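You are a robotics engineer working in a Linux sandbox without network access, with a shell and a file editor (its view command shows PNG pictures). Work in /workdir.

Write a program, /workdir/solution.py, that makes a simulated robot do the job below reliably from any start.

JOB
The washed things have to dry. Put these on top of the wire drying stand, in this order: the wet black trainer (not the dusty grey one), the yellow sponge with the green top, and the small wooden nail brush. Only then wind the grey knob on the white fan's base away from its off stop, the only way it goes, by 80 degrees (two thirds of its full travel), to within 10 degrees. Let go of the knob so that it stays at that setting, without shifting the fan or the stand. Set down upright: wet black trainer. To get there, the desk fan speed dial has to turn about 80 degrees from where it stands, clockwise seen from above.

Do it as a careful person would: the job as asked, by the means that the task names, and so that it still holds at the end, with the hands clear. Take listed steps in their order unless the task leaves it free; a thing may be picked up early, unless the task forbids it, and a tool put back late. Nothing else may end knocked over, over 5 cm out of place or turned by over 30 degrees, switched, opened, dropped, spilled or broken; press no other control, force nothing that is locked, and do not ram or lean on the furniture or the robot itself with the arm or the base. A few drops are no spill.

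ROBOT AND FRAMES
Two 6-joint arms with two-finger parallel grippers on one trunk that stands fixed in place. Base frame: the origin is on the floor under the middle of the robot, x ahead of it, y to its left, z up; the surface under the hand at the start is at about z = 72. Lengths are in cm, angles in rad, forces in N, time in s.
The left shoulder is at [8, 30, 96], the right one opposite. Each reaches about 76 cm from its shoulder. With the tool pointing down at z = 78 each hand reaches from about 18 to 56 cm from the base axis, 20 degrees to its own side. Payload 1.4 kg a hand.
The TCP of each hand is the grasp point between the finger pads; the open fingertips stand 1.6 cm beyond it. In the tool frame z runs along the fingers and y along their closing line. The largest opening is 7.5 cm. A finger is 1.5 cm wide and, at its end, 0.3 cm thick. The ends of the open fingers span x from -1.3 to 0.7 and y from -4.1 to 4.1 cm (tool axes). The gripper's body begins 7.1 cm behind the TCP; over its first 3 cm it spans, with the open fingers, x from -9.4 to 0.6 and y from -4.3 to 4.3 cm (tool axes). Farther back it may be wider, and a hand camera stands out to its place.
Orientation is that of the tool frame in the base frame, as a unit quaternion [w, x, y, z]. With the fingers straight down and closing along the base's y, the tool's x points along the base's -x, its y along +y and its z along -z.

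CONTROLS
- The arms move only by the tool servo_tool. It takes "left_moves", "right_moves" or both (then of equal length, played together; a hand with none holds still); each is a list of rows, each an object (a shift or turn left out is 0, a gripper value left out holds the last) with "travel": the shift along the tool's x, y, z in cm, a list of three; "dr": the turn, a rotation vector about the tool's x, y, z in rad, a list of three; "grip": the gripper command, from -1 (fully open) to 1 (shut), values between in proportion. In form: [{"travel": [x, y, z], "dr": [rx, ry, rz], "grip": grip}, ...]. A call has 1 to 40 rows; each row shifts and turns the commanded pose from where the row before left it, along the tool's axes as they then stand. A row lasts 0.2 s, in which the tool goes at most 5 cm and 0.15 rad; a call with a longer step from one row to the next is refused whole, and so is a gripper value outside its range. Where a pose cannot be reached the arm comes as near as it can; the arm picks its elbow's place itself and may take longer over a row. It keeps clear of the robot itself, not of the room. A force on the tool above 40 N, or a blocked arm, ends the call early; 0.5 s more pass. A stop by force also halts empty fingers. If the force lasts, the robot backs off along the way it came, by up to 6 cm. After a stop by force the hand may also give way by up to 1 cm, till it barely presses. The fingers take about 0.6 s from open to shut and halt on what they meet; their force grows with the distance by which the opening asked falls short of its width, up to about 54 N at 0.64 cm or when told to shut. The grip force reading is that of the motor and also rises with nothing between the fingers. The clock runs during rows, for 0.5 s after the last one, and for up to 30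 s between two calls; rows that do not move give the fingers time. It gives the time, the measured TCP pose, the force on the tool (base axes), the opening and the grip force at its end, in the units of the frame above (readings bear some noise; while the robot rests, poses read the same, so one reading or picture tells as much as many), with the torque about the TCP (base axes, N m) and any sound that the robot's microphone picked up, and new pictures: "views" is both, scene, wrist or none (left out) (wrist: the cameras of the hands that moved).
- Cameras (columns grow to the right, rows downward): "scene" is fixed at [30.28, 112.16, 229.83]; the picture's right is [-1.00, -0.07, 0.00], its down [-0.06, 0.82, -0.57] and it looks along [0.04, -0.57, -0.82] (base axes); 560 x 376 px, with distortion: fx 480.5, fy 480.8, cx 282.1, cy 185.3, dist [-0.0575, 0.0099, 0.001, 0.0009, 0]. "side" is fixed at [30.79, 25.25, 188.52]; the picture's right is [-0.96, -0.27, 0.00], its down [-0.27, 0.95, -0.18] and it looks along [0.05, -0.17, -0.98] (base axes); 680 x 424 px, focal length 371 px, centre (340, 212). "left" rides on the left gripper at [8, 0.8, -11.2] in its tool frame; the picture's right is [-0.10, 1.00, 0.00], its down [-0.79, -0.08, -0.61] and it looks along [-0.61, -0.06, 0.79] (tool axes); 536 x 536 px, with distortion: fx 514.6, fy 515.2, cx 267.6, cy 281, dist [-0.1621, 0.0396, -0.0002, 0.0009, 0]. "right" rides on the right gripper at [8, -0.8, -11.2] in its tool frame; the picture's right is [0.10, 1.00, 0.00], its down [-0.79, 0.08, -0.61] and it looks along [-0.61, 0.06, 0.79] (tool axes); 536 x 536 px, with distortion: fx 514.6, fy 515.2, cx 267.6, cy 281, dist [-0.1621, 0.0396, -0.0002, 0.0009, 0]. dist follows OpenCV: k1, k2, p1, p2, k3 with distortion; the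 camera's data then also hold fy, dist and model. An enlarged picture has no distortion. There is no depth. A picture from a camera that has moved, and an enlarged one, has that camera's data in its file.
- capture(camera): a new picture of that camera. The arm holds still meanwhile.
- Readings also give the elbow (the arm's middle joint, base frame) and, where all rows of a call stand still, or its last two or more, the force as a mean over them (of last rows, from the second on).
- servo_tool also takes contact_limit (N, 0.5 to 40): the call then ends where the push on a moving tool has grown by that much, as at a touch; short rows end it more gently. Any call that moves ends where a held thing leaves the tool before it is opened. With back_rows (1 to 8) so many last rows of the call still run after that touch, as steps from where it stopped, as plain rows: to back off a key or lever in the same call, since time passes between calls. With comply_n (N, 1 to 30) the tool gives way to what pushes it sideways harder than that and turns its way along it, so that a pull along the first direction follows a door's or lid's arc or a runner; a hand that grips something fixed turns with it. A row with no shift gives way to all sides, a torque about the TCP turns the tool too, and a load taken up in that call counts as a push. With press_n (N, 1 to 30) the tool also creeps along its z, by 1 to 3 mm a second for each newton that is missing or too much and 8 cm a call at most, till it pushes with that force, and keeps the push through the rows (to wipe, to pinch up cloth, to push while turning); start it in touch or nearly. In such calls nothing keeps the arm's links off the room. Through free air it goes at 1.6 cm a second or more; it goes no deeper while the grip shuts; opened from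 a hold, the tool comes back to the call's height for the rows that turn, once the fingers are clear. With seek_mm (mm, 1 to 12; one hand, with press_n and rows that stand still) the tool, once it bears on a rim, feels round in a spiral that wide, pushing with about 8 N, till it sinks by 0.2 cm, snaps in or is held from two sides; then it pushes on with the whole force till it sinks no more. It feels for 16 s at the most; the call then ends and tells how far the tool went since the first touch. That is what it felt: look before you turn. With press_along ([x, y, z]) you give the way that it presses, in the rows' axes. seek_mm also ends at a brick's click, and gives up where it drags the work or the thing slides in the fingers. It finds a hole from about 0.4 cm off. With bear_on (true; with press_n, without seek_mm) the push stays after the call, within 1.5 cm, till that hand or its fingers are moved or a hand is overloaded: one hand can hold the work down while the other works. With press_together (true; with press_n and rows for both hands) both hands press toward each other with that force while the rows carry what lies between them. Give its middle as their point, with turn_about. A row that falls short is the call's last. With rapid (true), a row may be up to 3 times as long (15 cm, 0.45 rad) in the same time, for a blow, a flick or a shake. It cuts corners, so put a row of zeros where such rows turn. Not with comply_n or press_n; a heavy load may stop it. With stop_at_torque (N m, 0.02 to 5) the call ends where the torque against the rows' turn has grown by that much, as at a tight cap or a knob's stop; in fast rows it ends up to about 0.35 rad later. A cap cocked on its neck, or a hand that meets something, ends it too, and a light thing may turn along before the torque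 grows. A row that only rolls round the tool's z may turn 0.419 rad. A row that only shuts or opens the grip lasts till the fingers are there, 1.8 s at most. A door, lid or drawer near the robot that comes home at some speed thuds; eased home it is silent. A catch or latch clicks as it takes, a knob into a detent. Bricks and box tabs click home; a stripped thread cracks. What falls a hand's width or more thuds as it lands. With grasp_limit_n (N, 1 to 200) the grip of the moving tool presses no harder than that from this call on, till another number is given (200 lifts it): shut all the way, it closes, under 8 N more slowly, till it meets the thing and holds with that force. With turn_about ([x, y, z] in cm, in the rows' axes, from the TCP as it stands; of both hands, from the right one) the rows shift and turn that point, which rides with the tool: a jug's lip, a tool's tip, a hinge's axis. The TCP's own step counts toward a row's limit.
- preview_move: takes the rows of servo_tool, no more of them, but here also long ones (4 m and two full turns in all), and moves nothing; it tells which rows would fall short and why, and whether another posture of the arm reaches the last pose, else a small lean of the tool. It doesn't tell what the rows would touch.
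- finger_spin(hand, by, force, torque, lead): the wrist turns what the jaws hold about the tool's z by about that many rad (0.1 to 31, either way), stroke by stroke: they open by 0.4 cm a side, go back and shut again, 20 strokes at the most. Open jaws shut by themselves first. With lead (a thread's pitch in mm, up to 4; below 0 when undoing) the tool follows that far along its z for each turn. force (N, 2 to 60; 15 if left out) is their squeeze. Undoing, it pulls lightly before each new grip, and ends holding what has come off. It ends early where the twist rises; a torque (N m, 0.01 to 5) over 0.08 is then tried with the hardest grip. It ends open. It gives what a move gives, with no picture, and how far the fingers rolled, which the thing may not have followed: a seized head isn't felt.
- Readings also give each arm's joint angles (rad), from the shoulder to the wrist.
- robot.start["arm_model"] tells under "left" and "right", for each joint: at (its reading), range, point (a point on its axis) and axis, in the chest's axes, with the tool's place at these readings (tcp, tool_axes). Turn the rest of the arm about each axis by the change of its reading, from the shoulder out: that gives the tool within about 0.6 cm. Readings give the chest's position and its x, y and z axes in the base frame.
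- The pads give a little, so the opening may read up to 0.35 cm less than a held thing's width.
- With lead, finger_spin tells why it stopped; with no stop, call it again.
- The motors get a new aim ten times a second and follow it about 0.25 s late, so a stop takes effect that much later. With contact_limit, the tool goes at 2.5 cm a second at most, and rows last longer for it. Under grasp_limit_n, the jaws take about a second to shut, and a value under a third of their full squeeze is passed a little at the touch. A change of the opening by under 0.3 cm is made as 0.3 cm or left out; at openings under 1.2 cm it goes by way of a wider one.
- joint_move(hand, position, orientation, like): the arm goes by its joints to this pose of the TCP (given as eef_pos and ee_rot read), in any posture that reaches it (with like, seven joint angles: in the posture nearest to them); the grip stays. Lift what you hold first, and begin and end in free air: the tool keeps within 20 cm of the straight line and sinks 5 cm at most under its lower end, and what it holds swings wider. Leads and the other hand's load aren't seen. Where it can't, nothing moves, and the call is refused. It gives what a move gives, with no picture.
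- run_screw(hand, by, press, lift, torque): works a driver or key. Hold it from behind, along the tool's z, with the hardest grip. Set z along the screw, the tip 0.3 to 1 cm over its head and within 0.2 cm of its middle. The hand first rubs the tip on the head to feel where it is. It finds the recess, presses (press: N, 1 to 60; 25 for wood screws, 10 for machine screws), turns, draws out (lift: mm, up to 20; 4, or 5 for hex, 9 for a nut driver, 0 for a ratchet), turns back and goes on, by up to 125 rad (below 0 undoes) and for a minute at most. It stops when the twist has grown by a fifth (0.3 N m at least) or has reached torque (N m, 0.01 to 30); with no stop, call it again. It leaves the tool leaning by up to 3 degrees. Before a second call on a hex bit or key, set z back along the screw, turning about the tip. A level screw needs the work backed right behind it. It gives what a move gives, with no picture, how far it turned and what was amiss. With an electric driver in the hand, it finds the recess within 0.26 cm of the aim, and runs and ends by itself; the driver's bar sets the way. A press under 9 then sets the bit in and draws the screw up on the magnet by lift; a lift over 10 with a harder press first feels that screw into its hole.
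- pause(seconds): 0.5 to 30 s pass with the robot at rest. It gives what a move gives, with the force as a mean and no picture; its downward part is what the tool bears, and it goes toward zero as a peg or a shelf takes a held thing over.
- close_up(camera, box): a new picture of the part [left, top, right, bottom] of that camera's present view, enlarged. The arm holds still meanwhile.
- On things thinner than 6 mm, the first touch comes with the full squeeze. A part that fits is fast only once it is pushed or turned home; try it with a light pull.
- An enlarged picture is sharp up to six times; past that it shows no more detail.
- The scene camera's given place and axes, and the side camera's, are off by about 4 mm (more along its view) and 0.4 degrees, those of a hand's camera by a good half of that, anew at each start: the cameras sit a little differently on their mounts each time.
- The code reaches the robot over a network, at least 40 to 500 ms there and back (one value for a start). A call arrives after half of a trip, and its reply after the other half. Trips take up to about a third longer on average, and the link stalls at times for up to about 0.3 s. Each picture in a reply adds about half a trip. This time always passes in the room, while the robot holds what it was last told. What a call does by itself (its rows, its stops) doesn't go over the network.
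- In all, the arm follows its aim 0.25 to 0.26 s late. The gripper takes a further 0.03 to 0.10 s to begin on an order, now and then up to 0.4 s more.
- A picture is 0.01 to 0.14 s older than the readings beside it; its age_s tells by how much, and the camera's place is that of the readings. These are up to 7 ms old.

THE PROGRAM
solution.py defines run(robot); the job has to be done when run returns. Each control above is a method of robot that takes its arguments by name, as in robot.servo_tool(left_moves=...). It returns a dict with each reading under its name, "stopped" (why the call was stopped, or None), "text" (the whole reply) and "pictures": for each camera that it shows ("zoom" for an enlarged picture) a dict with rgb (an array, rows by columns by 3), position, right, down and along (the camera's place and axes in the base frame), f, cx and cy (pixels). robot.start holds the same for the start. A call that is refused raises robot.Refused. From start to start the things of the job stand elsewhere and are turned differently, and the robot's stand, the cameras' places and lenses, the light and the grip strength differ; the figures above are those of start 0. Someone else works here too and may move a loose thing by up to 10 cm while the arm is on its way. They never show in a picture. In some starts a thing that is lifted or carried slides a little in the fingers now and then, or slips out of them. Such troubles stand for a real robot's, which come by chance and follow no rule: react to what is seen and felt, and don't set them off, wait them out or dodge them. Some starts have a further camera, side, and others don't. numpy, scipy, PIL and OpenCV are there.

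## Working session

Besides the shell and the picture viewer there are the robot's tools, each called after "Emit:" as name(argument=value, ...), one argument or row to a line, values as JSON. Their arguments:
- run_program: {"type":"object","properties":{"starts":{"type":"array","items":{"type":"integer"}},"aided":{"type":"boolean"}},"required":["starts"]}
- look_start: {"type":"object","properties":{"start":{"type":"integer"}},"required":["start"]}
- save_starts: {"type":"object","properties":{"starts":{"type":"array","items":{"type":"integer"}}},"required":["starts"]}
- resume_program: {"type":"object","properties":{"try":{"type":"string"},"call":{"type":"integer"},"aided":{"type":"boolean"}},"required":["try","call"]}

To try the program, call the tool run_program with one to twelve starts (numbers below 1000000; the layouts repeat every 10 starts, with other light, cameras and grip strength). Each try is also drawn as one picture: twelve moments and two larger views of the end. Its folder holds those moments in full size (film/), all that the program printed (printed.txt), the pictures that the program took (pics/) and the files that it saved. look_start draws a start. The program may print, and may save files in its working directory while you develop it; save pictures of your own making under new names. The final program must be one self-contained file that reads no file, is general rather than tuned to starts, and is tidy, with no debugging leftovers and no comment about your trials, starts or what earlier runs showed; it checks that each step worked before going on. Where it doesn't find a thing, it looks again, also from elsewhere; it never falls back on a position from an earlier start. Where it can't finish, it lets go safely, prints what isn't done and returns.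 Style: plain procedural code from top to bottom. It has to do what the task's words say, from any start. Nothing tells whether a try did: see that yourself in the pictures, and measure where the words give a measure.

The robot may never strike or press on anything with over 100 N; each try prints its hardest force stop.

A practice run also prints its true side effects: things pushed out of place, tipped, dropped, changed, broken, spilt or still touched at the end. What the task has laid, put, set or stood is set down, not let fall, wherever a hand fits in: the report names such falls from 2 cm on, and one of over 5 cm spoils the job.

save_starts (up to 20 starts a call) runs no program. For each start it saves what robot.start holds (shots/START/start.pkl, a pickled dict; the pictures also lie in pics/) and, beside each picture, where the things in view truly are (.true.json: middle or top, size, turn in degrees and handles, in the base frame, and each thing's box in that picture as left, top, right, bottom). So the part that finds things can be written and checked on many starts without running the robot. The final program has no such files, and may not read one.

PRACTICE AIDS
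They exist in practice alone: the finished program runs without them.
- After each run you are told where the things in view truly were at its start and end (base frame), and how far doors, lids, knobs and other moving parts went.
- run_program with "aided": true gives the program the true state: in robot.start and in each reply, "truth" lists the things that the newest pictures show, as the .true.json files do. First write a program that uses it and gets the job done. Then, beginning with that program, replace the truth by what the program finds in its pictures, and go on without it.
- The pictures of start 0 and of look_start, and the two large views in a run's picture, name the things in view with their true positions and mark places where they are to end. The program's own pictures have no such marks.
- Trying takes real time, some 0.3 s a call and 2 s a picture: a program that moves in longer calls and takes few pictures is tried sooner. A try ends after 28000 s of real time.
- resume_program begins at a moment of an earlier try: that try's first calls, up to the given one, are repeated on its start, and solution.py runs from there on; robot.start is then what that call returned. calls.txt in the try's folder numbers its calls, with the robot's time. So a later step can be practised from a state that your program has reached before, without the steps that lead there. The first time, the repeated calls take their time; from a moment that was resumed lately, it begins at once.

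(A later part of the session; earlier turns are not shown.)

View /workdir/v/b.png

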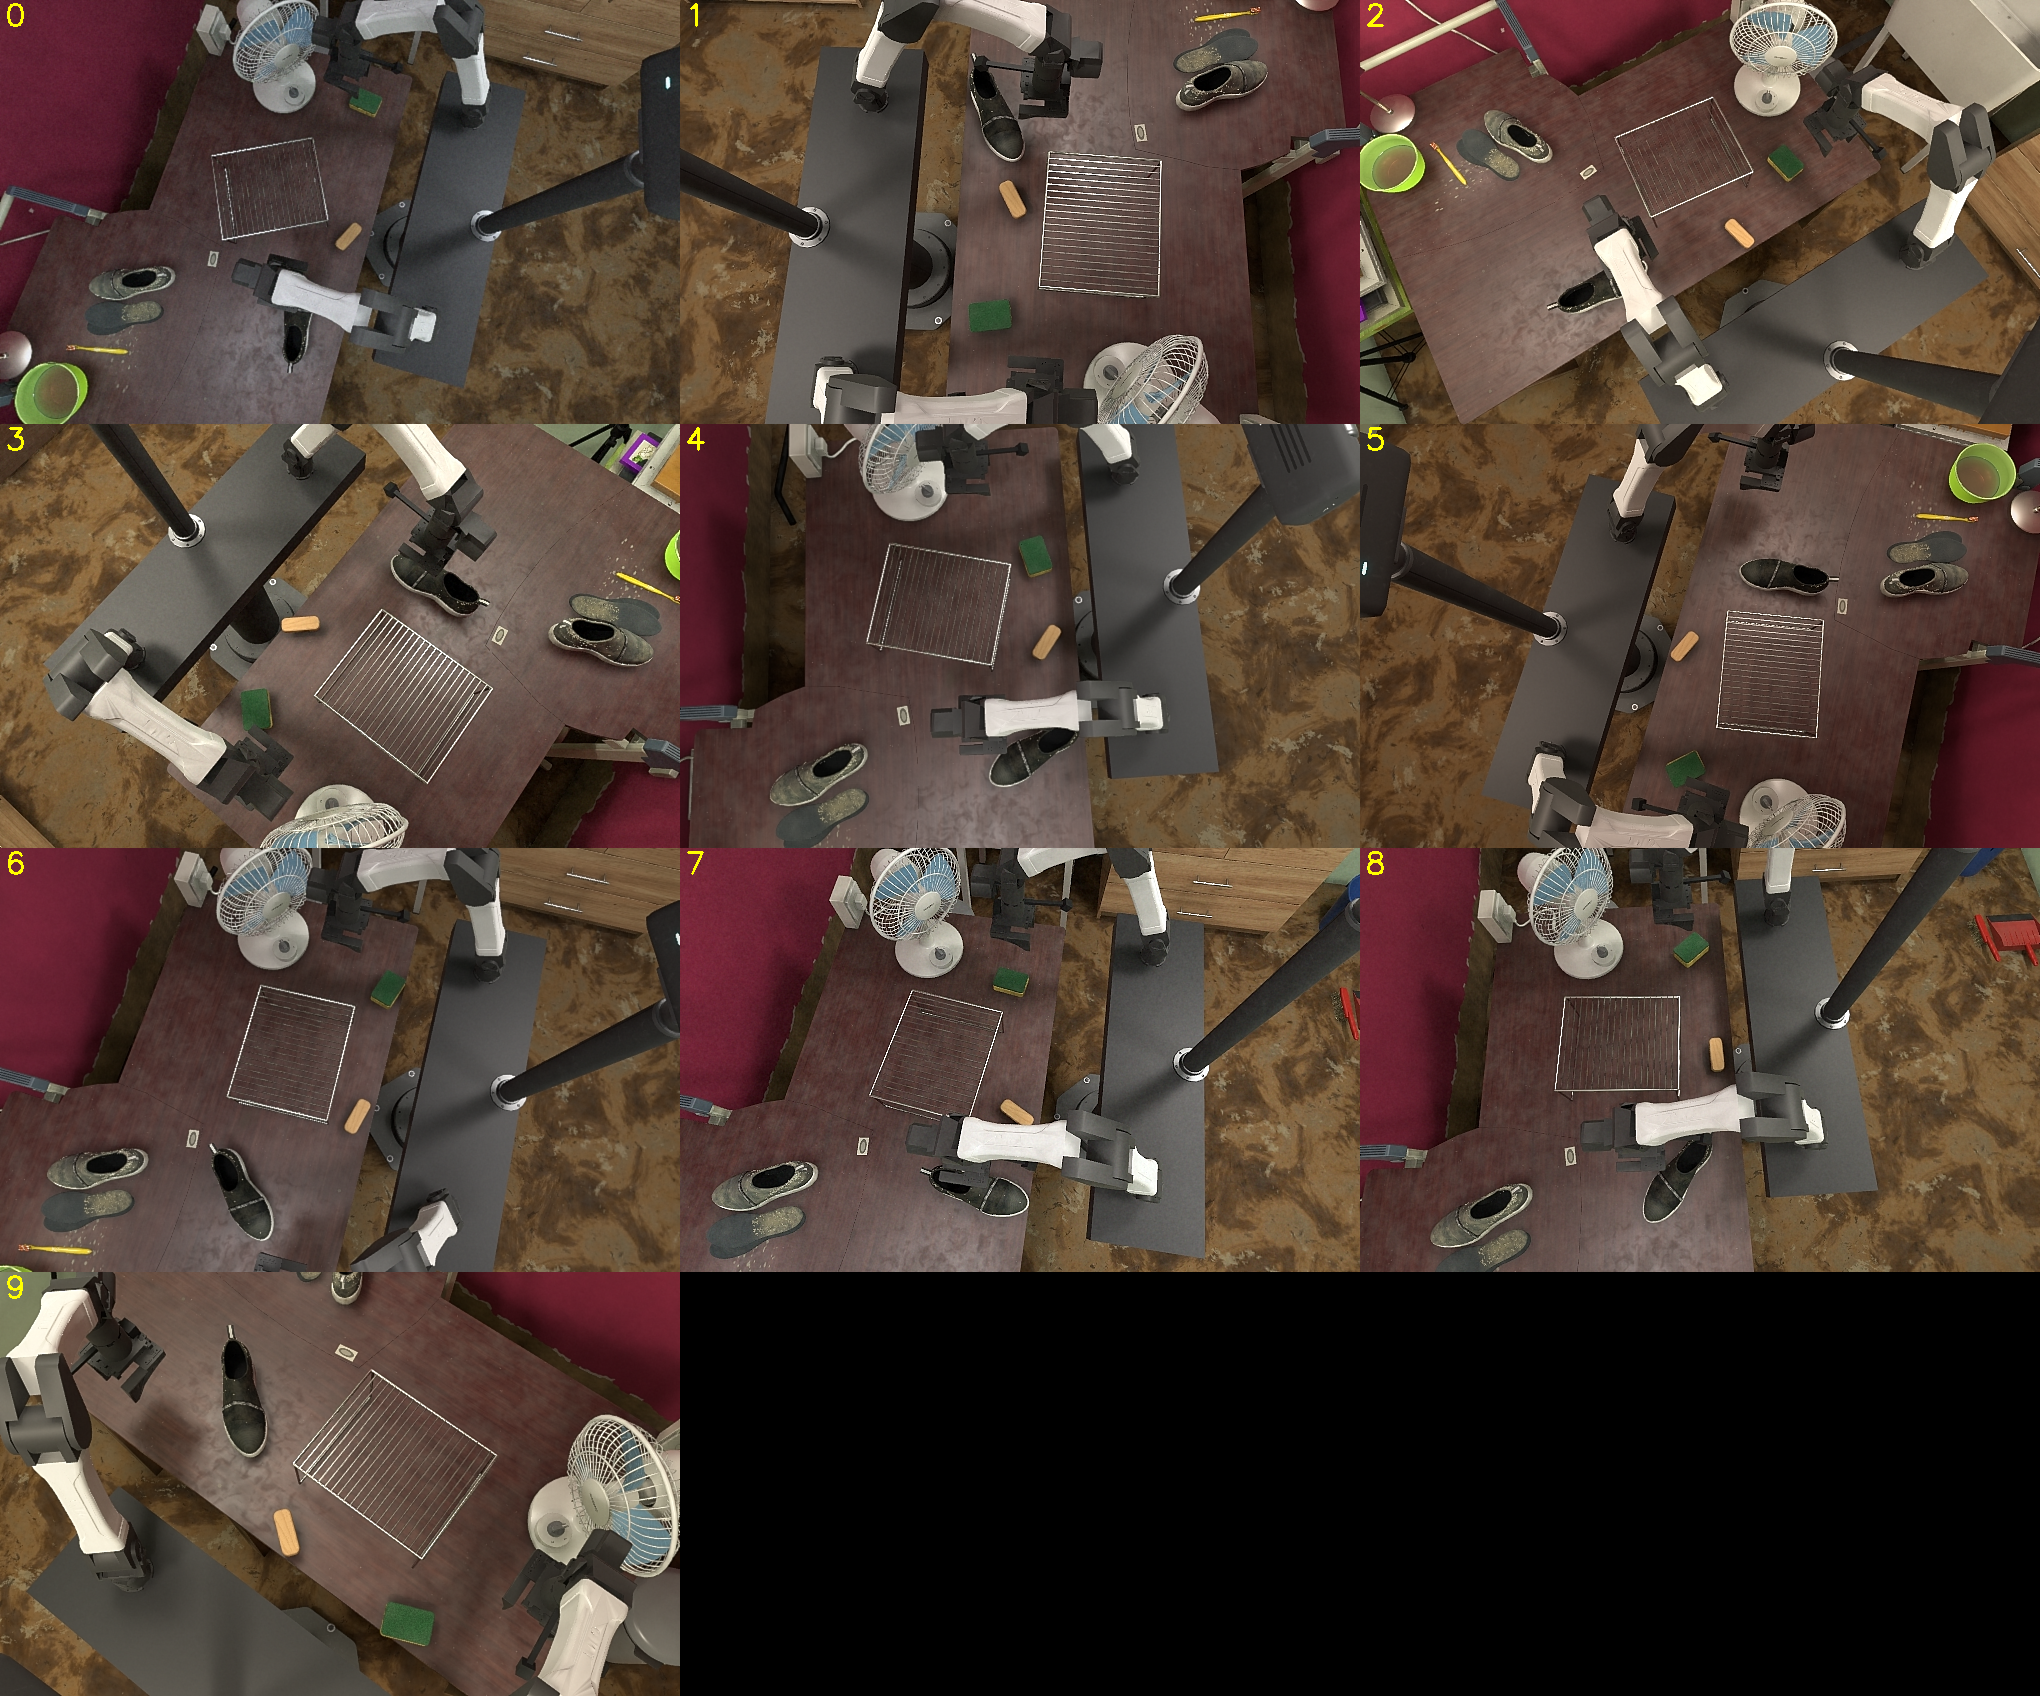

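Emit:
save_starts(
  starts=[20,21,22,23,24,25,26,27,28,29,30,31,32,33,34,35,36,37,38,39],
)

```text
shots/20: start.pkl, pics/000_scene.true.json, pics/000_right.true.json, pics/000_left.true.json, pics/000_side.true.json
shots/21: start.pkl, pics/000_scene.true.json, pics/000_right.true.json, pics/000_left.true.json, pics/000_side.true.json
shots/22: start.pkl, pics/000_scene.true.json, pics/000_right.true.json, pics/000_left.true.json, pics/000_side.true.json
shots/23: start.pkl, pics/000_scene.true.json, pics/000_right.true.json, pics/000_left.true.json, pics/000_side.true.json
shots/24: start.pkl, pics/000_scene.true.json, pics/000_right.true.json, pics/000_left.true.json, pics/000_side.true.json
shots/25: start.pkl, pics/000_scene.true.json, pics/000_right.true.json, pics/000_left.true.json, pics/000_side.true.json
shots/26: start.pkl, pics/000_scene.true.json, pics/000_right.true.json, pics/000_left.true.json, pics/000_side.true.json
shots/27: start.pkl, pics/000_scene.true.json, pics/000_right.true.json, pics/000_left.true.json, pics/000_side.true.json
shots/28: start.pkl, pics/000_scene.true.json, pics/000_right.true.json, pics/000_left.true.json, pics/000_side.true.json
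shots/29: start.pkl, pics/000_scene.true.json, pics/000_right.true.json, pics/000_left.true.json, pics/000_side.true.json
shots/30: start.pkl, pics/000_scene.true.json, pics/000_right.true.json, pics/000_left.true.json, pics/000_side.true.json
shots/31: start.pkl, pics/000_scene.true.json, pics/000_right.true.json, pics/000_left.true.json, pics/000_side.true.json
shots/32: start.pkl, pics/000_scene.true.json, pics/000_right.true.json, pics/000_left.true.json, pics/000_side.true.json
shots/33: start.pkl, pics/000_scene.true.json, pics/000_right.true.json, pics/000_left.true.json, pics/000_side.true.json
shots/34: start.pkl, pics/000_scene.true.json, pics/000_right.true.json, pics/000_left.true.json, pics/000_side.true.json
shots/35: start.pkl, pics/000_scene.true.json, pics/000_right.true.json, pics/000_left.true.json, pics/000_side.true.json
shots/36: start.pkl, pics/000_scene.true.json, pics/000_right.true.json, pics/000_left.true.json, pics/000_side.true.json
shots/37: start.pkl, pics/000_scene.true.json, pics/000_right.true.json, pics/000_left.true.json, pics/000_side.true.json
shots/38: start.pkl, pics/000_scene.true.json, pics/000_right.true.json, pics/000_left.true.json, pics/000_side.true.json
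shots/39: start.pkl, pics/000_scene.true.json, pics/000_right.true.json, pics/000_left.true.json, pics/000_side.true.json
```

```bash
cd /workdir; cat > solution.py <<'E'
import numpy as np, pickle
def proj(c,P):
    d=np.array(P,float)-c['position']
    x,y,z=d@c['right'],d@c['down'],d@c['along']
    return c['cx']+c['f']*x/z, c['cy']+c['f']*y/z, c['f']/z
def run(robot):
    s=robot.start
    T={t['name']:t for t in s['truth'] if 'centre' in t}
    print([m for m in dir(robot) if not m.startswith('_')])
    def zoom(cam,P,r):
        u,v,k=proj(s['pictures'][cam],P)
        H,W=s['pictures'][cam]['rgb'].shape[:2]
        b=[max(0,int(u-r*k)),max(0,int(v-r*k)),min(W,int(u+r*k)),min(H,int(v+r*k))]
        try:
            o=robot.close_up(camera=cam,box=b)
            p=o['pictures']['zoom']
            print(cam,b,{a:(b.shape if a=='rgb' else b) for a,b in p.items()}, o['time_s'] if 'time_s' in o else o.keys())
        except robot.Refused as e: print('refused',e)
    zoom('scene',T['desk fan']['centre'],25)
    zoom('scene',T['desk fan speed dial']['centre'],9)
    zoom('side',T['desk fan speed dial']['centre'],9)
    zoom('scene',np.array(s['right_eef_pos'])+[0,0,10],18)
    zoom('scene',np.array(s['left_eef_pos'])+[0,0,10],18)
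    zoom('scene',T['wet trainer']['centre'],16)
    zoom('side',T['wet trainer']['centre'],16)
    zoom('scene',T['nail brush']['centre'],9)
    zoom('scene',T['wire drying stand']['centre'],24)
    r=robot.servo_tool(right_moves=[{'travel':[0,0,-2]}]*3,views='wrist')
    print(r['text']); print(r.keys())
    r=robot.preview_move(right_moves=[{'travel':[-20,0,0]}])
    print(r['text']); print(r.keys())
E
```

```text
(no output)
```

Emit:
run_program(
  starts=[6,9,8],
  aided=true,
)

```text
start 6: the program ran to its end; ended at 5 s after 11 calls; force stops 0; side effects: none; picture: runs/003_start6/film.png
truly, at the start (base frame, cm): wet trainer middle [53.0, 39.5, 77.5], turned 133.0 degrees; wire drying stand top [49.1, 2.7, 84.8], turned 91.0 degrees; sponge middle [29.5, -24.0, 73.6]; nail brush middle [29.2, 13.4, 73.7], turned -105.0 degrees; desk fan speed dial middle [61.3, -28.2, 76.7], turned to 0.0 degrees (shut 0.0, open 120.0); desk fan vanes middle [63.5, -30.0, 98.5], turned to -0.6 degrees (shut 0.0, open 180.0); desk fan middle [66.7, -32.6, 91.9], turned -129.0 degrees; wire drying stand middle [49.1, 2.7, 78.4], turned 91.0 degrees
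truly, at the end (base frame, cm): wet trainer middle [53.0, 39.5, 77.5], turned 133.0 degrees; wire drying stand top [49.1, 2.7, 84.8], turned 91.0 degrees; sponge middle [29.5, -24.0, 73.6]; nail brush middle [29.2, 13.4, 73.7], turned -105.0 degrees; desk fan speed dial middle [61.3, -28.2, 76.7], turned to 0.0 degrees (shut 0.0, open 120.0); desk fan vanes middle [63.5, -30.0, 98.5], turned to -0.6 degrees (shut 0.0, open 180.0); desk fan middle [66.7, -32.6, 91.9], turned -129.0 degrees; wire drying stand middle [49.1, 2.7, 78.4], turned 91.0 degrees
truly, parts that move: desk fan speed dial turns from 0 (shut) to 120 (open) degrees: 0 at the start, 0 to 0 on the way, 0 at the end; desk fan vanes turns from 0 (shut) to 180 (open) degrees: -0.6 at the start, -0.6 to -0.6 on the way, -0.6 at the end
[ 0.0608, -0.2304, -0.9712]), 'f': 1451.4, 'cx': 678.5, 'cy': -220.2, 'age_s': 0.064, 'rgb': (424, 680, 3)} dict_keys(['stopped', 'text', '3.29 times; it has an f, cx and cy of its own', 'truth', 'pictures'])
scene [271, 184, 342, 255] {'position': array([ 80.36,  82.13, 143.81]), 'right': array([-0.8447,  0.5353,  0.    ]), 'down': array([ 0.3051,  0.4815, -0.8216]), 'along': array([-0.4398, -0.694 , -0.57  ]), 'f': 2289.4, 'cx': 150.8, 'cy': 7.0, 'age_s': 0.081, 'rgb': (375, 560, 3)} dict_keys(['stopped', 'text', '5.28 times; it has an f, cx and cy of its own', 'truth', 'pictures'])
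scene [118, 111, 314, 307] {'position': array([ 80.36,  82.13, 143.81]), 'right': array([-0.8447,  0.5353,  0.    ]), 'down': array([ 0.3051,  0.4815, -0.8216]), 'along': array([-0.4398, -0.694 , -0.57  ]), 'f': 821.1, 'cx': 407.1, 'cy': 142.2, 'age_s': 0.062, 'rgb': (375, 560, 3)} dict_keys(['stopped', 'text', '1.89 times; it has an f, cx and cy of its own', 'truth', 'pictures'])
time_s: 4.7
left_eef_pos: [32.43, 53.92, 88.8]
left_ee_rot: [0.004, -0.001, 1.0, 0.004]
left_wrist_force: [-0.6, 0.0, -0.1]
left_torque: [-0.01, 0.0, -0.03]
left_grip_width: 7.5
left_grip_force: 0.0
left_joint angles: [-0.66, 0.489, 0.0, 1.581, 1.061, 1.573, -0.658]
left_elbow: [17.4, 38.81, 119.3]
right_eef_pos: [39.32, -30.26, 93.92]
right_ee_rot: [-0.013, 0.0, 1.0, -0.003]
right_wrist_force: [-0.3, -0.1, -3.1]
right_torque: [-0.01, -0.04, 0.01]
right_grip_width: 7.5
right_grip_force: 0.1
right_joint angles: [-0.005, 0.438, 0.0, 1.456, 1.272, 1.576, -0.003]
right_elbow: [19.22, -30.11, 119.91]
right joints allow a turn about the tool's z of: [2.094, -2.094]
chest position: [0.02, -0.02, 96.0]
chest axes: [[1.0, 0.0, 0.0], [0.0, 1.0, 0.0], [0.0, 0.0, 1.0]]
dict_keys(['stopped', 'text', 'time_s', 'left_eef_pos', 'left_ee_rot', 'left_wrist_force', 'left_torque', 'left_grip_width', 'left_grip_force', 'left_joint angles', 'left_elbow', 'right_eef_pos', 'right_ee_rot', 'right_wrist_force', 'right_torque', 'right_grip_width', 'right_grip_force', 'right_joint angles', 'right_elbow', "right joints allow a turn about the tool's z of", 'chest position', 'chest axes', 'truth', 'pictures'])
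right hand would fall short: row 1 (row 1: joint 4 at its end (1 is at the shoulder); short by 11.5 cm and 0.0 rad; no clear posture reaches the last pose from here; it does with the tool turned by [0.0, -0.524, 0.0] rad about the base axes)
dict_keys(['stopped', 'text', 'right hand would fall short', 'truth', 'pictures'])

start 9: the program ran to its end; ended at 6 s after 11 calls; force stops 0; side effects: none; picture: runs/003_start9/film.png
truly, at the start (base frame, cm): wet trainer middle [46.7, 40.6, 77.5], turned -136.0 degrees; wire drying stand top [51.6, 4.8, 84.8], turned 89.0 degrees; sponge middle [28.9, -14.9, 73.6]; nail brush middle [29.2, 14.9, 73.7], turned 52.0 degrees; desk fan speed dial middle [61.3, -28.2, 76.7], turned to 0.0 degrees (shut 0.0, open 120.0); desk fan vanes middle [63.5, -30.0, 98.5], turned to -0.6 degrees (shut 0.0, open 180.0); desk fan middle [66.7, -32.6, 91.9], turned -129.0 degrees; wire drying stand middle [51.6, 4.8, 78.4], turned 89.0 degrees
truly, at the end (base frame, cm): wet trainer middle [46.7, 40.6, 77.5], turned -136.0 degrees; wire drying stand top [51.6, 4.8, 84.8], turned 89.0 degrees; sponge middle [28.9, -14.9, 73.6]; nail brush middle [29.2, 14.9, 73.7], turned 52.0 degrees; desk fan speed dial middle [61.3, -28.2, 76.7], turned to 0.0 degrees (shut 0.0, open 120.0); desk fan vanes middle [63.5, -30.0, 98.5], turned to -0.6 degrees (shut 0.0, open 180.0); desk fan middle [66.7, -32.6, 91.9], turned -129.0 degrees; wire drying stand middle [51.6, 4.8, 78.4], turned 89.0 degrees
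truly, parts that move: desk fan speed dial turns from 0 (shut) to 120 (open) degrees: 0 at the start, 0 to 0 on the way, 0 at the end; desk fan vanes turns from 0 (shut) to 180 (open) degrees: -0.6 at the start, -0.6 to -0.6 on the way, -0.6 at the end
y([ 0.233 ,  0.1707, -0.9574]), 'f': 1614.2, 'cx': 619.9, 'cy': 462.8, 'age_s': 0.098, 'rgb': (424, 680, 3)} dict_keys(['stopped', 'text', '2.77 times; it has an f, cx and cy of its own', 'truth', 'pictures'])
scene [269, 195, 341, 266] {'position': array([118.15,  27.19, 143.31]), 'right': array([-0.202 ,  0.9794,  0.    ]), 'down': array([ 0.5185,  0.1069, -0.8484]), 'along': array([-0.8309, -0.1713, -0.5294]), 'f': 2359.6, 'cx': 158.7, 'cy': -51.4, 'age_s': 0.095, 'rgb': (375, 560, 3)} dict_keys(['stopped', 'text', '5.28 times; it has an f, cx and cy of its own', 'truth', 'pictures'])
scene [126, 157, 356, 376] {'position': array([118.15,  27.19, 143.31]), 'right': array([-0.202 ,  0.9794,  0.    ]), 'down': array([ 0.5185,  0.1069, -0.8484]), 'along': array([-0.8309, -0.1713, -0.5294]), 'f': 754.8, 'cx': 351.1, 'cy': 48.1, 'age_s': 0.087, 'rgb': (375, 560, 3)} dict_keys(['stopped', 'text', '1.69 times; it has an f, cx and cy of its own', 'truth', 'pictures'])
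time_s: 5.5
left_eef_pos: [31.01, 55.31, 88.75]
left_ee_rot: [0.002, -0.002, 1.0, 0.005]
left_wrist_force: [0.7, 0.1, 0.1]
left_torque: [0.0, 0.01, 0.0]
left_grip_width: 7.5
left_grip_force: 0.0
left_joint angles: [-0.709, 0.48, 0.0, 1.595, 1.056, 1.576, -0.705]
left_elbow: [16.8, 39.31, 119.39]
right_eef_pos: [39.38, -30.01, 93.91]
right_ee_rot: [-0.008, -0.004, 1.0, -0.003]
right_wrist_force: [-1.5, 0.3, -3.5]
right_torque: [-0.01, -0.07, -0.01]
right_grip_width: 7.5
right_grip_force: 0.0
right_joint angles: [0.003, 0.433, 0.0, 1.461, 1.265, 1.578, -0.005]
right_elbow: [19.08, -29.89, 120.02]
right joints allow a turn about the tool's z of: [2.094, -2.094]
chest position: [0.0, -0.0, 95.98]
chest axes: [[1.0, 0.0, 0.0], [0.0, 1.0, 0.0], [0.0, 0.0, 1.0]]
dict_keys(['stopped', 'text', 'time_s', 'left_eef_pos', 'left_ee_rot', 'left_wrist_force', 'left_torque', 'left_grip_width', 'left_grip_force', 'left_joint angles', 'left_elbow', 'right_eef_pos', 'right_ee_rot', 'right_wrist_force', 'right_torque', 'right_grip_width', 'right_grip_force', 'right_joint angles', 'right_elbow', "right joints allow a turn about the tool's z of", 'chest position', 'chest axes', 'truth', 'pictures'])
right hand would fall short: row 1 (row 1: joint 4 at its end (1 is at the shoulder); short by 11.2 cm and 0.0 rad; no clear posture reaches the last pose from here; it does with the tool turned by [0.0, -0.524, 0.0] rad about the base axes)
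dict_keys(['stopped', 'text', 'right hand would fall short', 'truth', 'pictures'])

start 8: the program ran to its end; ended at 3 s after 11 calls; force stops 0; side effects: none; picture: runs/003_start8/film.png
truly, at the start (base frame, cm): wet trainer middle [36.9, 36.9, 77.5], turned 47.0 degrees; wire drying stand top [49.9, 3.6, 84.8], turned 176.0 degrees; sponge middle [30.0, -29.0, 73.6]; nail brush middle [24.9, 5.3, 73.7], turned 91.0 degrees; desk fan speed dial middle [56.3, -28.2, 76.7], turned to 0.0 degrees (shut 0.0, open 120.0); wire drying stand middle [49.9, 3.6, 78.4], turned 176.0 degrees; desk fan vanes middle [58.5, -30.0, 98.5], turned to -0.6 degrees (shut 0.0, open 180.0); desk fan middle [61.7, -32.6, 91.9], turned -129.0 degrees
truly, at the end (base frame, cm): wet trainer middle [36.9, 36.9, 77.5], turned 47.0 degrees; wire drying stand top [49.9, 3.6, 84.8], turned 176.0 degrees; sponge middle [30.0, -29.0, 73.6]; nail brush middle [24.9, 5.3, 73.7], turned 91.0 degrees; desk fan speed dial middle [56.3, -28.2, 76.7], turned to 0.0 degrees (shut 0.0, open 120.0); desk fan vanes middle [58.5, -30.0, 98.5], turned to -0.6 degrees (shut 0.0, open 180.0); wire drying stand middle [49.9, 3.6, 78.4], turned 176.0 degrees; desk fan middle [61.7, -32.6, 91.9], turned -129.0 degrees
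truly, parts that move: desk fan speed dial turns from 0 (shut) to 120 (open) degrees: 0 at the start, 0 to 0 on the way, 0 at the end; desk fan vanes turns from 0 (shut) to 180 (open) degrees: -0.6 at the start, -0.6 to -0.6 on the way, -0.6 at the end
 array([-0.0187, -0.3065, -0.9517]), 'f': 1322.4, 'cx': 413.4, 'cy': -163.1, 'age_s': 0.126, 'rgb': (424, 680, 3)} dict_keys(['stopped', 'text', '3.26 times; it has an f, cx and cy of its own', 'truth', 'pictures'])
scene [182, 179, 246, 243] {'position': array([ 20.5 , -66.3 , 149.12]), 'right': array([ 0.9469, -0.3215,  0.    ]), 'down': array([-0.2209, -0.6504, -0.7268]), 'along': array([ 0.2337,  0.6882, -0.6869]), 'f': 2139.6, 'cx': 679.3, 'cy': 36.8, 'age_s': 0.105, 'rgb': (375, 560, 3)} dict_keys(['stopped', 'text', '5.84 times; it has an f, cx and cy of its own', 'truth', 'pictures'])
scene [216, 98, 386, 268] {'position': array([ 20.5 , -66.3 , 149.12]), 'right': array([ 0.9469, -0.3215,  0.    ]), 'down': array([-0.2209, -0.6504, -0.7268]), 'along': array([ 0.2337,  0.6882, -0.6869]), 'f': 804.4, 'cx': 238.1, 'cy': 193.0, 'age_s': 0.105, 'rgb': (375, 560, 3)} dict_keys(['stopped', 'text', '2.19 times; it has an f, cx and cy of its own', 'truth', 'pictures'])
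time_s: 3.2
left_eef_pos: [39.37, 30.02, 88.8]
left_ee_rot: [-0.007, 0.003, 1.0, 0.003]
left_wrist_force: [1.0, -0.5, 0.0]
left_torque: [0.0, 0.06, 0.0]
left_grip_width: 7.5
left_grip_force: 0.1
left_joint angles: [0.003, 0.466, 0.0, 1.62, 1.072, 1.576, -0.005]
left_elbow: [19.8, 29.99, 119.6]
right_eef_pos: [29.95, -30.32, 94.09]
right_ee_rot: [-0.011, 0.002, 1.0, -0.003]
right_wrist_force: [0.1, 0.4, -2.3]
right_torque: [-0.04, -0.01, -0.02]
right_grip_width: 7.5
right_grip_force: 0.1
right_joint angles: [-0.009, 0.077, 0.0, 1.906, 1.182, 1.576, -0.003]
right_elbow: [9.99, -30.0, 122.3]
right joints allow a turn about the tool's z of: [2.094, -2.094]
chest position: [0.01, 0.01, 96.0]
chest axes: [[1.0, 0.0, 0.0], [0.0, 1.0, 0.0], [0.0, 0.0, 1.0]]
dict_keys(['stopped', 'text', 'time_s', 'left_eef_pos', 'left_ee_rot', 'left_wrist_force', 'left_torque', 'left_grip_width', 'left_grip_force', 'left_joint angles', 'left_elbow', 'right_eef_pos', 'right_ee_rot', 'right_wrist_force', 'right_torque', 'right_grip_width', 'right_grip_force', 'right_joint angles', 'right_elbow', "right joints allow a turn about the tool's z of", 'chest position', 'chest axes', 'truth', 'pictures'])
right hand would fall short: row 1 (row 1: joint 4 at its end (1 is at the shoulder); short by 2.1 cm and 0.0 rad; no clear posture reaches the last pose from here; it does with the tool turned by [0.192, -0.192, 0.0] rad about the base axes)
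dict_keys(['stopped', 'text', 'right hand would fall short', 'truth', 'pictures'])
```

```bash
cd /workdir; ls runs/003_start6 runs/003_start6/pics | head -60; cat runs/003_start6/calls.txt; head -c 600 runs/003_start6/printed.txt; cat > sheet.py <<'E'
import sys, cv2, numpy as np, glob
def sheet(files,out,cols=3,w=560,h=None):
    ims=[]
    for f in files:
        im=cv2.imread(f) if isinstance(f,str) else f
        hh=h or int(w*0.67)
        k=min(w/im.shape[1],hh/im.shape[0])
        im=cv2.resize(im,None,fx=k,fy=k,interpolation=cv2.INTER_AREA if k<1 else cv2.INTER_CUBIC)
        c=np.zeros((hh,w,3),np.uint8); c[:im.shape[0],:im.shape[1]]=im[:hh,:w]
        if isinstance(f,str): cv2.putText(c,f.split('/')[-1][:-4],(3,14),0,0.45,(0,255,255),1)
        ims.append(c)
    while len(ims)%cols: ims.append(np.zeros_like(ims[0]))
    cv2.imwrite(out,np.vstack([np.hstack(ims[i:i+cols]) for i in range(0,len(ims),cols)]))
if __name__=='__main__':
    sheet(sys.argv[5:],sys.argv[1],int(sys.argv[2]),int(sys.argv[3]),int(sys.argv[4]))
E
python3 sheet.py v/a.png 3 560 376 runs/003_start6/pics/00[1-9]_zoom*.png;python3 sheet.py v/b.png 3 560 376 runs/003_start9/pics/00[1-5]_zoom*.png runs/003_start8/pics/00[1-4]_zoom*.png
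```

```text
runs/003_start6:
calls.txt
film
film.png
pics
printed.txt
solution.py

runs/003_start6/pics:
000_left.json
000_left.png
000_right.json
000_right.png
000_scene.json
000_scene.png
000_side.json
000_side.png
001_zoom.json
001_zoom.png
002_zoom.json
002_zoom.png
003_zoom.json
003_zoom.png
004_zoom.json
004_zoom.png
005_zoom.json
005_zoom.png
006_zoom.json
006_zoom.png
007_zoom.json
007_zoom.png
008_zoom.json
008_zoom.png
009_zoom.json
009_zoom.png
010_right.json
010_right.png
1 0.2 s close_up
2 0.6 s close_up
3 0.9 s close_up
4 1.3 s close_up
5 1.7 s close_up
6 2.0 s close_up
7 2.4 s close_up
8 2.8 s close_up
9 3.2 s close_up
10 4.7 s servo_tool
11 5.0 s preview_move
['Refused', 'start']
scene [0, 28, 188, 216] {'position': array([ 80.36,  82.13, 143.81]), 'right': array([-0.8447,  0.5353,  0.    ]), 'down': array([ 0.3051,  0.4815, -0.8216]), 'along': array([-0.4398, -0.694 , -0.57  ]), 'f': 838.9, 'cx': 570.3, 'cy': 314.9, 'age_s': 0.068, 'rgb': (375, 560, 3)} dict_keys(['stopped', 'text', '1.94 times; it has an f, cx and cy of its own', 'truth', 'pictures'])
scene [99, 140, 162, 203] {'position': array([ 80.36,  82.13, 143.81]), 'right': array([-0.8447,  0.5353,  0.    ]), 'down': array([ 0.3051,  0.4815, -0.8216]), 'along': array([-0.4398, -0.694 , -0.
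```

View /workdir/v/a.png

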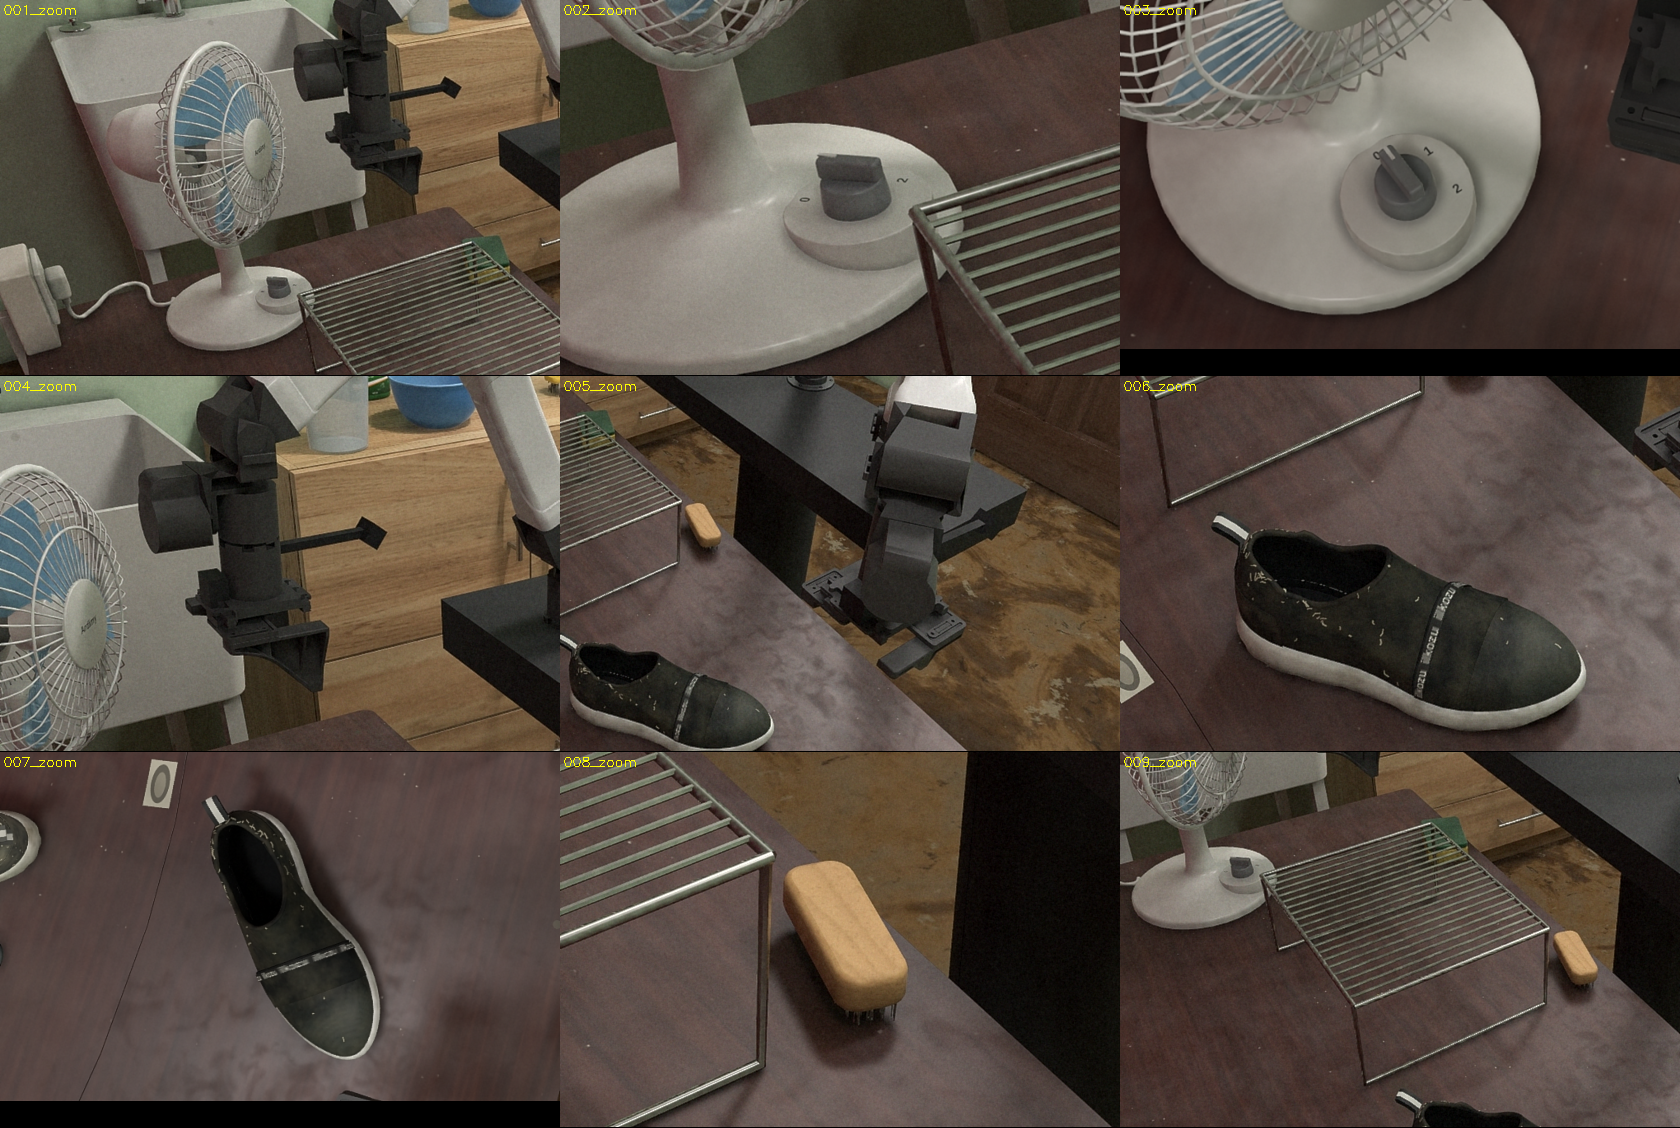

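View /workdir/v/b.png

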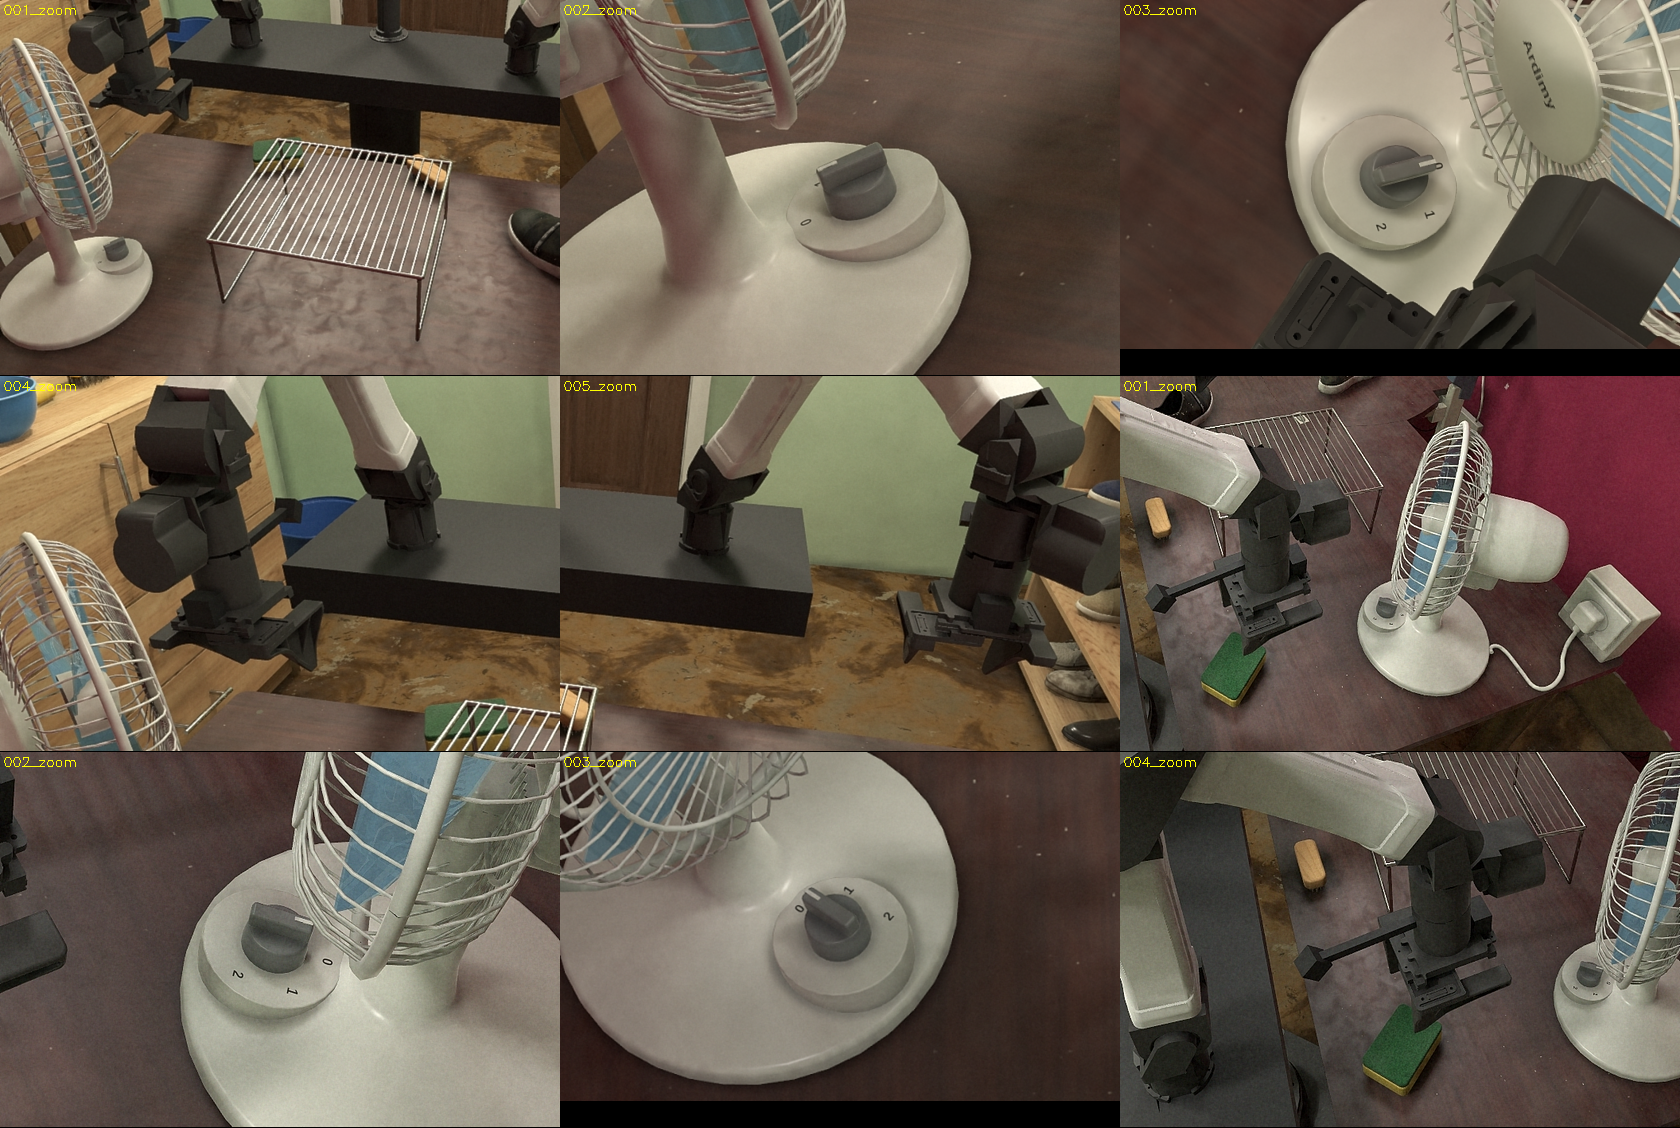

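```bash
cd /workdir; cat > base.py <<'E'
import numpy as np, cv2, pickle, json
from scipy.spatial.transform import Rotation as Rot
UP=np.array([0,0,1.])
def unit(a): return np.array([np.cos(a),np.sin(a),0.])
def wrap(a): return (a+np.pi)%(2*np.pi)-np.pi
def tool_rot(heading,lean,roll=0.):
    h=unit(heading); z=np.sin(lean)*h-np.cos(lean)*UP; y=unit(heading+np.pi/2)
    R=np.column_stack([np.cross(y,z),y,z])
    return Rot.from_rotvec(h*roll).as_matrix()@R
def pose(r,hand):
    w,x,y,z=r[hand+'_ee_rot']
    return np.array(r[hand+'_eef_pos'],float),Rot.from_quat([x,y,z,w]).as_matrix()
def ik(hand,p,R):
    B=np.array([6.,30. if hand=='left' else -30.,96.])
    W=p-16.61*R[:,2]-4.44*R[:,0]-B
    a=np.arctan2(W[1],W[0]); e=unit(a); n=unit(a+np.pi/2)
    z=R[:,2]; pitch=np.arctan2(z@e,z[2])%(2*np.pi); yaw=np.arcsin(np.clip(z@n,-1,1))
    d=np.sin(pitch)*e+np.cos(pitch)*UP
    x0=np.cross(n,d); y0=np.cross(z,x0)
    roll=np.arctan2(R[:,0]@y0,R[:,0]@x0)
    Q=W-7.41*d; r,h=Q@e-2,Q[2]; D=np.hypot(r,h)
    L1,L2=26.39,25.23
    c=(D*D-L1*L1-L2*L2)/(2*L1*L2)
    b=np.arccos(np.clip(c,-1,1))
    j2=np.arctan2(r,h)-np.arctan2(L2*np.sin(b),L1+L2*np.cos(b))
    j3=b+0.241; j4=pitch-j2-j3
    return np.array([a,j2,j3,j4,yaw,roll]),L1+L2-D
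def rows_between(p0,R0,p1,R1,step=3.,turn=0.12,n=None):
    rv=Rot.from_matrix(R0.T@R1).as_rotvec()
    n=n or max(1,int(np.ceil(max(np.linalg.norm(p1-p0)/step,np.linalg.norm(rv)/turn))))
    rows=[];R=R0
    for i in range(n):
        rows.append({'travel':(R.T@(p1-p0)/n).tolist(),'dr':(rv/n).tolist()})
        R=R@Rot.from_rotvec(rv/n).as_matrix()
    return rows
def project(c,P):
    d=np.asarray(P,float)-c['position']
    z=d@c['along']; x=d@c['right']/z; y=d@c['down']/z
    if 'dist' in c:
        k1,k2,p1,p2,k3=c['dist']; r2=x*x+y*y; g=1+r2*(k1+r2*(k2+r2*k3))
        x,y=x*g+2*p1*x*y+p2*(r2+2*x*x),y*g+p1*(r2+2*y*y)+2*p2*x*y
    return np.stack([c['cx']+c['f']*x,c['cy']+c.get('fy',c['f'])*y],-1)
def rays(c,uv):
    uv=np.asarray(uv,float)
    K=np.array([[c['f'],0,c['cx']],[0,c.get('fy',c['f']),c['cy']],[0,0,1]])
    xy=cv2.undistortPoints(uv.reshape(-1,1,2),K,np.array(c.get('dist',np.zeros(5)),float)).reshape(uv.shape)
    return xy[...,:1]*c['right']+xy[...,1:]*c['down']+c['along']
def on_plane(c,uv,z):
    d=rays(c,uv); return c['position']+d*((z-c['position'][2])/d[...,2:])
def load(f):
    c={k:(np.array(v) if isinstance(v,list) else v) for k,v in json.load(open(f[:-4]+'.json')).items()}
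    c['rgb']=cv2.imread(f)[:,:,::-1].copy(); return c
class Arm:
    def __init__(s,robot): s.robot=robot; s.r=robot.start; s.T={}; s.upd(s.r)
    def upd(s,r):
        if 'time_s' in r: s.r=r
        for t in r.get('truth',[]):
            if 'centre' in t: s.T[t['name']]=t
        return r
    def go(s,hand,p,R,grip=None,step=3.,turn=0.12,**k):
        p0,R0=pose(s.r,hand); rows=rows_between(p0,R0,np.array(p,float),R,step,turn)
        if grip is not None: rows[0]['grip']=grip
        while rows:
            r=s.upd(s.robot.servo_tool(**{hand+'_moves':rows[:40]},**k)); rows=rows[40:]
        p1,R1=pose(r,hand)
        print('%6.1f'%r['time_s'],hand,'err',(p1-p).round(2),np.degrees(Rot.from_matrix(R1@R.T).as_rotvec()).round(1),'F',r[hand+'_wrist_force'],'T',r[hand+'_torque'],'w',r[hand+'_grip_width'],r['stopped'] or '', r.get('sound',''))
        return r
    def grip(s,hand,g,**k):
        r=s.upd(s.robot.servo_tool(**{hand+'_moves':[{'grip':g}]},**k))
        print('%6.1f'%r['time_s'],hand,'grip',g,'w',r[hand+'_grip_width'],'gf',r[hand+'_grip_force'],'F',r[hand+'_wrist_force'],r[hand+'_eef_pos'],r['stopped'] or '')
        return r
    def zoom(s,cam,P,rad):
        c=s.robot.start['pictures'][cam]; u,v=project(c,P); k=c['f']/((np.array(P)-c['position'])@c['along'])
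        H,W=c['rgb'].shape[:2]
        b=[max(0,int(u-rad*k)),max(0,int(v-rad*k)),min(W,int(u+rad*k)),min(H,int(v+rad*k))]
        try: return s.upd(s.robot.close_up(camera=cam,box=b))['pictures']['zoom']
        except s.robot.Refused as e: print('refused',e)
E
cat > exp.py <<'E'
def run(robot):
    A=Arm(robot)
    for h in ('left','right'): print(ik(h,*pose(A.r,h)),A.r[h+'_joint angles'])
    for i in range(3):
        r=A.upd(robot.servo_tool(right_moves=[{'travel':[0,0,0]}])); print(r['right_eef_pos'],r['right_ee_rot'])
    for i in range(8):
        r=A.upd(robot.servo_tool(right_moves=[{'travel':[0,0,-0.3]}])); print(r['right_eef_pos'],r['right_ee_rot'],r['right_wrist_force'])
    for i in range(8):
        r=A.upd(robot.servo_tool(right_moves=[{'travel':[0,0,0.3]}])); print(r['right_eef_pos'],r['right_ee_rot'],r['right_wrist_force'])
    for i in range(8):
        r=A.upd(robot.servo_tool(right_moves=[{'travel':[0,0.3,0]}])); print(r['right_eef_pos'],r['right_ee_rot'],r['right_wrist_force'])
    K=np.array(A.T['desk fan speed dial']['centre'])
    log=[]
    for hd,ln,back,up in [(0,0,18,14),(-20,20,14,12),(-39,35,12,10),(-39,50,10,6),(-39,62,8,2),(-19,62,8,2),(0,62,8,2),(0,45,12,10)]:
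        R=tool_rot(np.radians(hd),np.radians(ln)); p=K-back*unit(np.radians(hd))+up*UP
        print(hd,ln,ik('right',p,R))
        A.go('right',p,R); A.go('right',p,R); r=A.go('right',p,R,views='wrist')
        print(r['right_joint angles'])
        c=r['pictures']['right']
        for t in r['truth']:
            if t['name']=='desk fan speed dial': print('knob box',t['box'],project(c,K))
        if ln==62: A.zoom('scene',K+[-6,0,10],20)
E
cat base.py exp.py > solution.py
```

```text
(no output)
```

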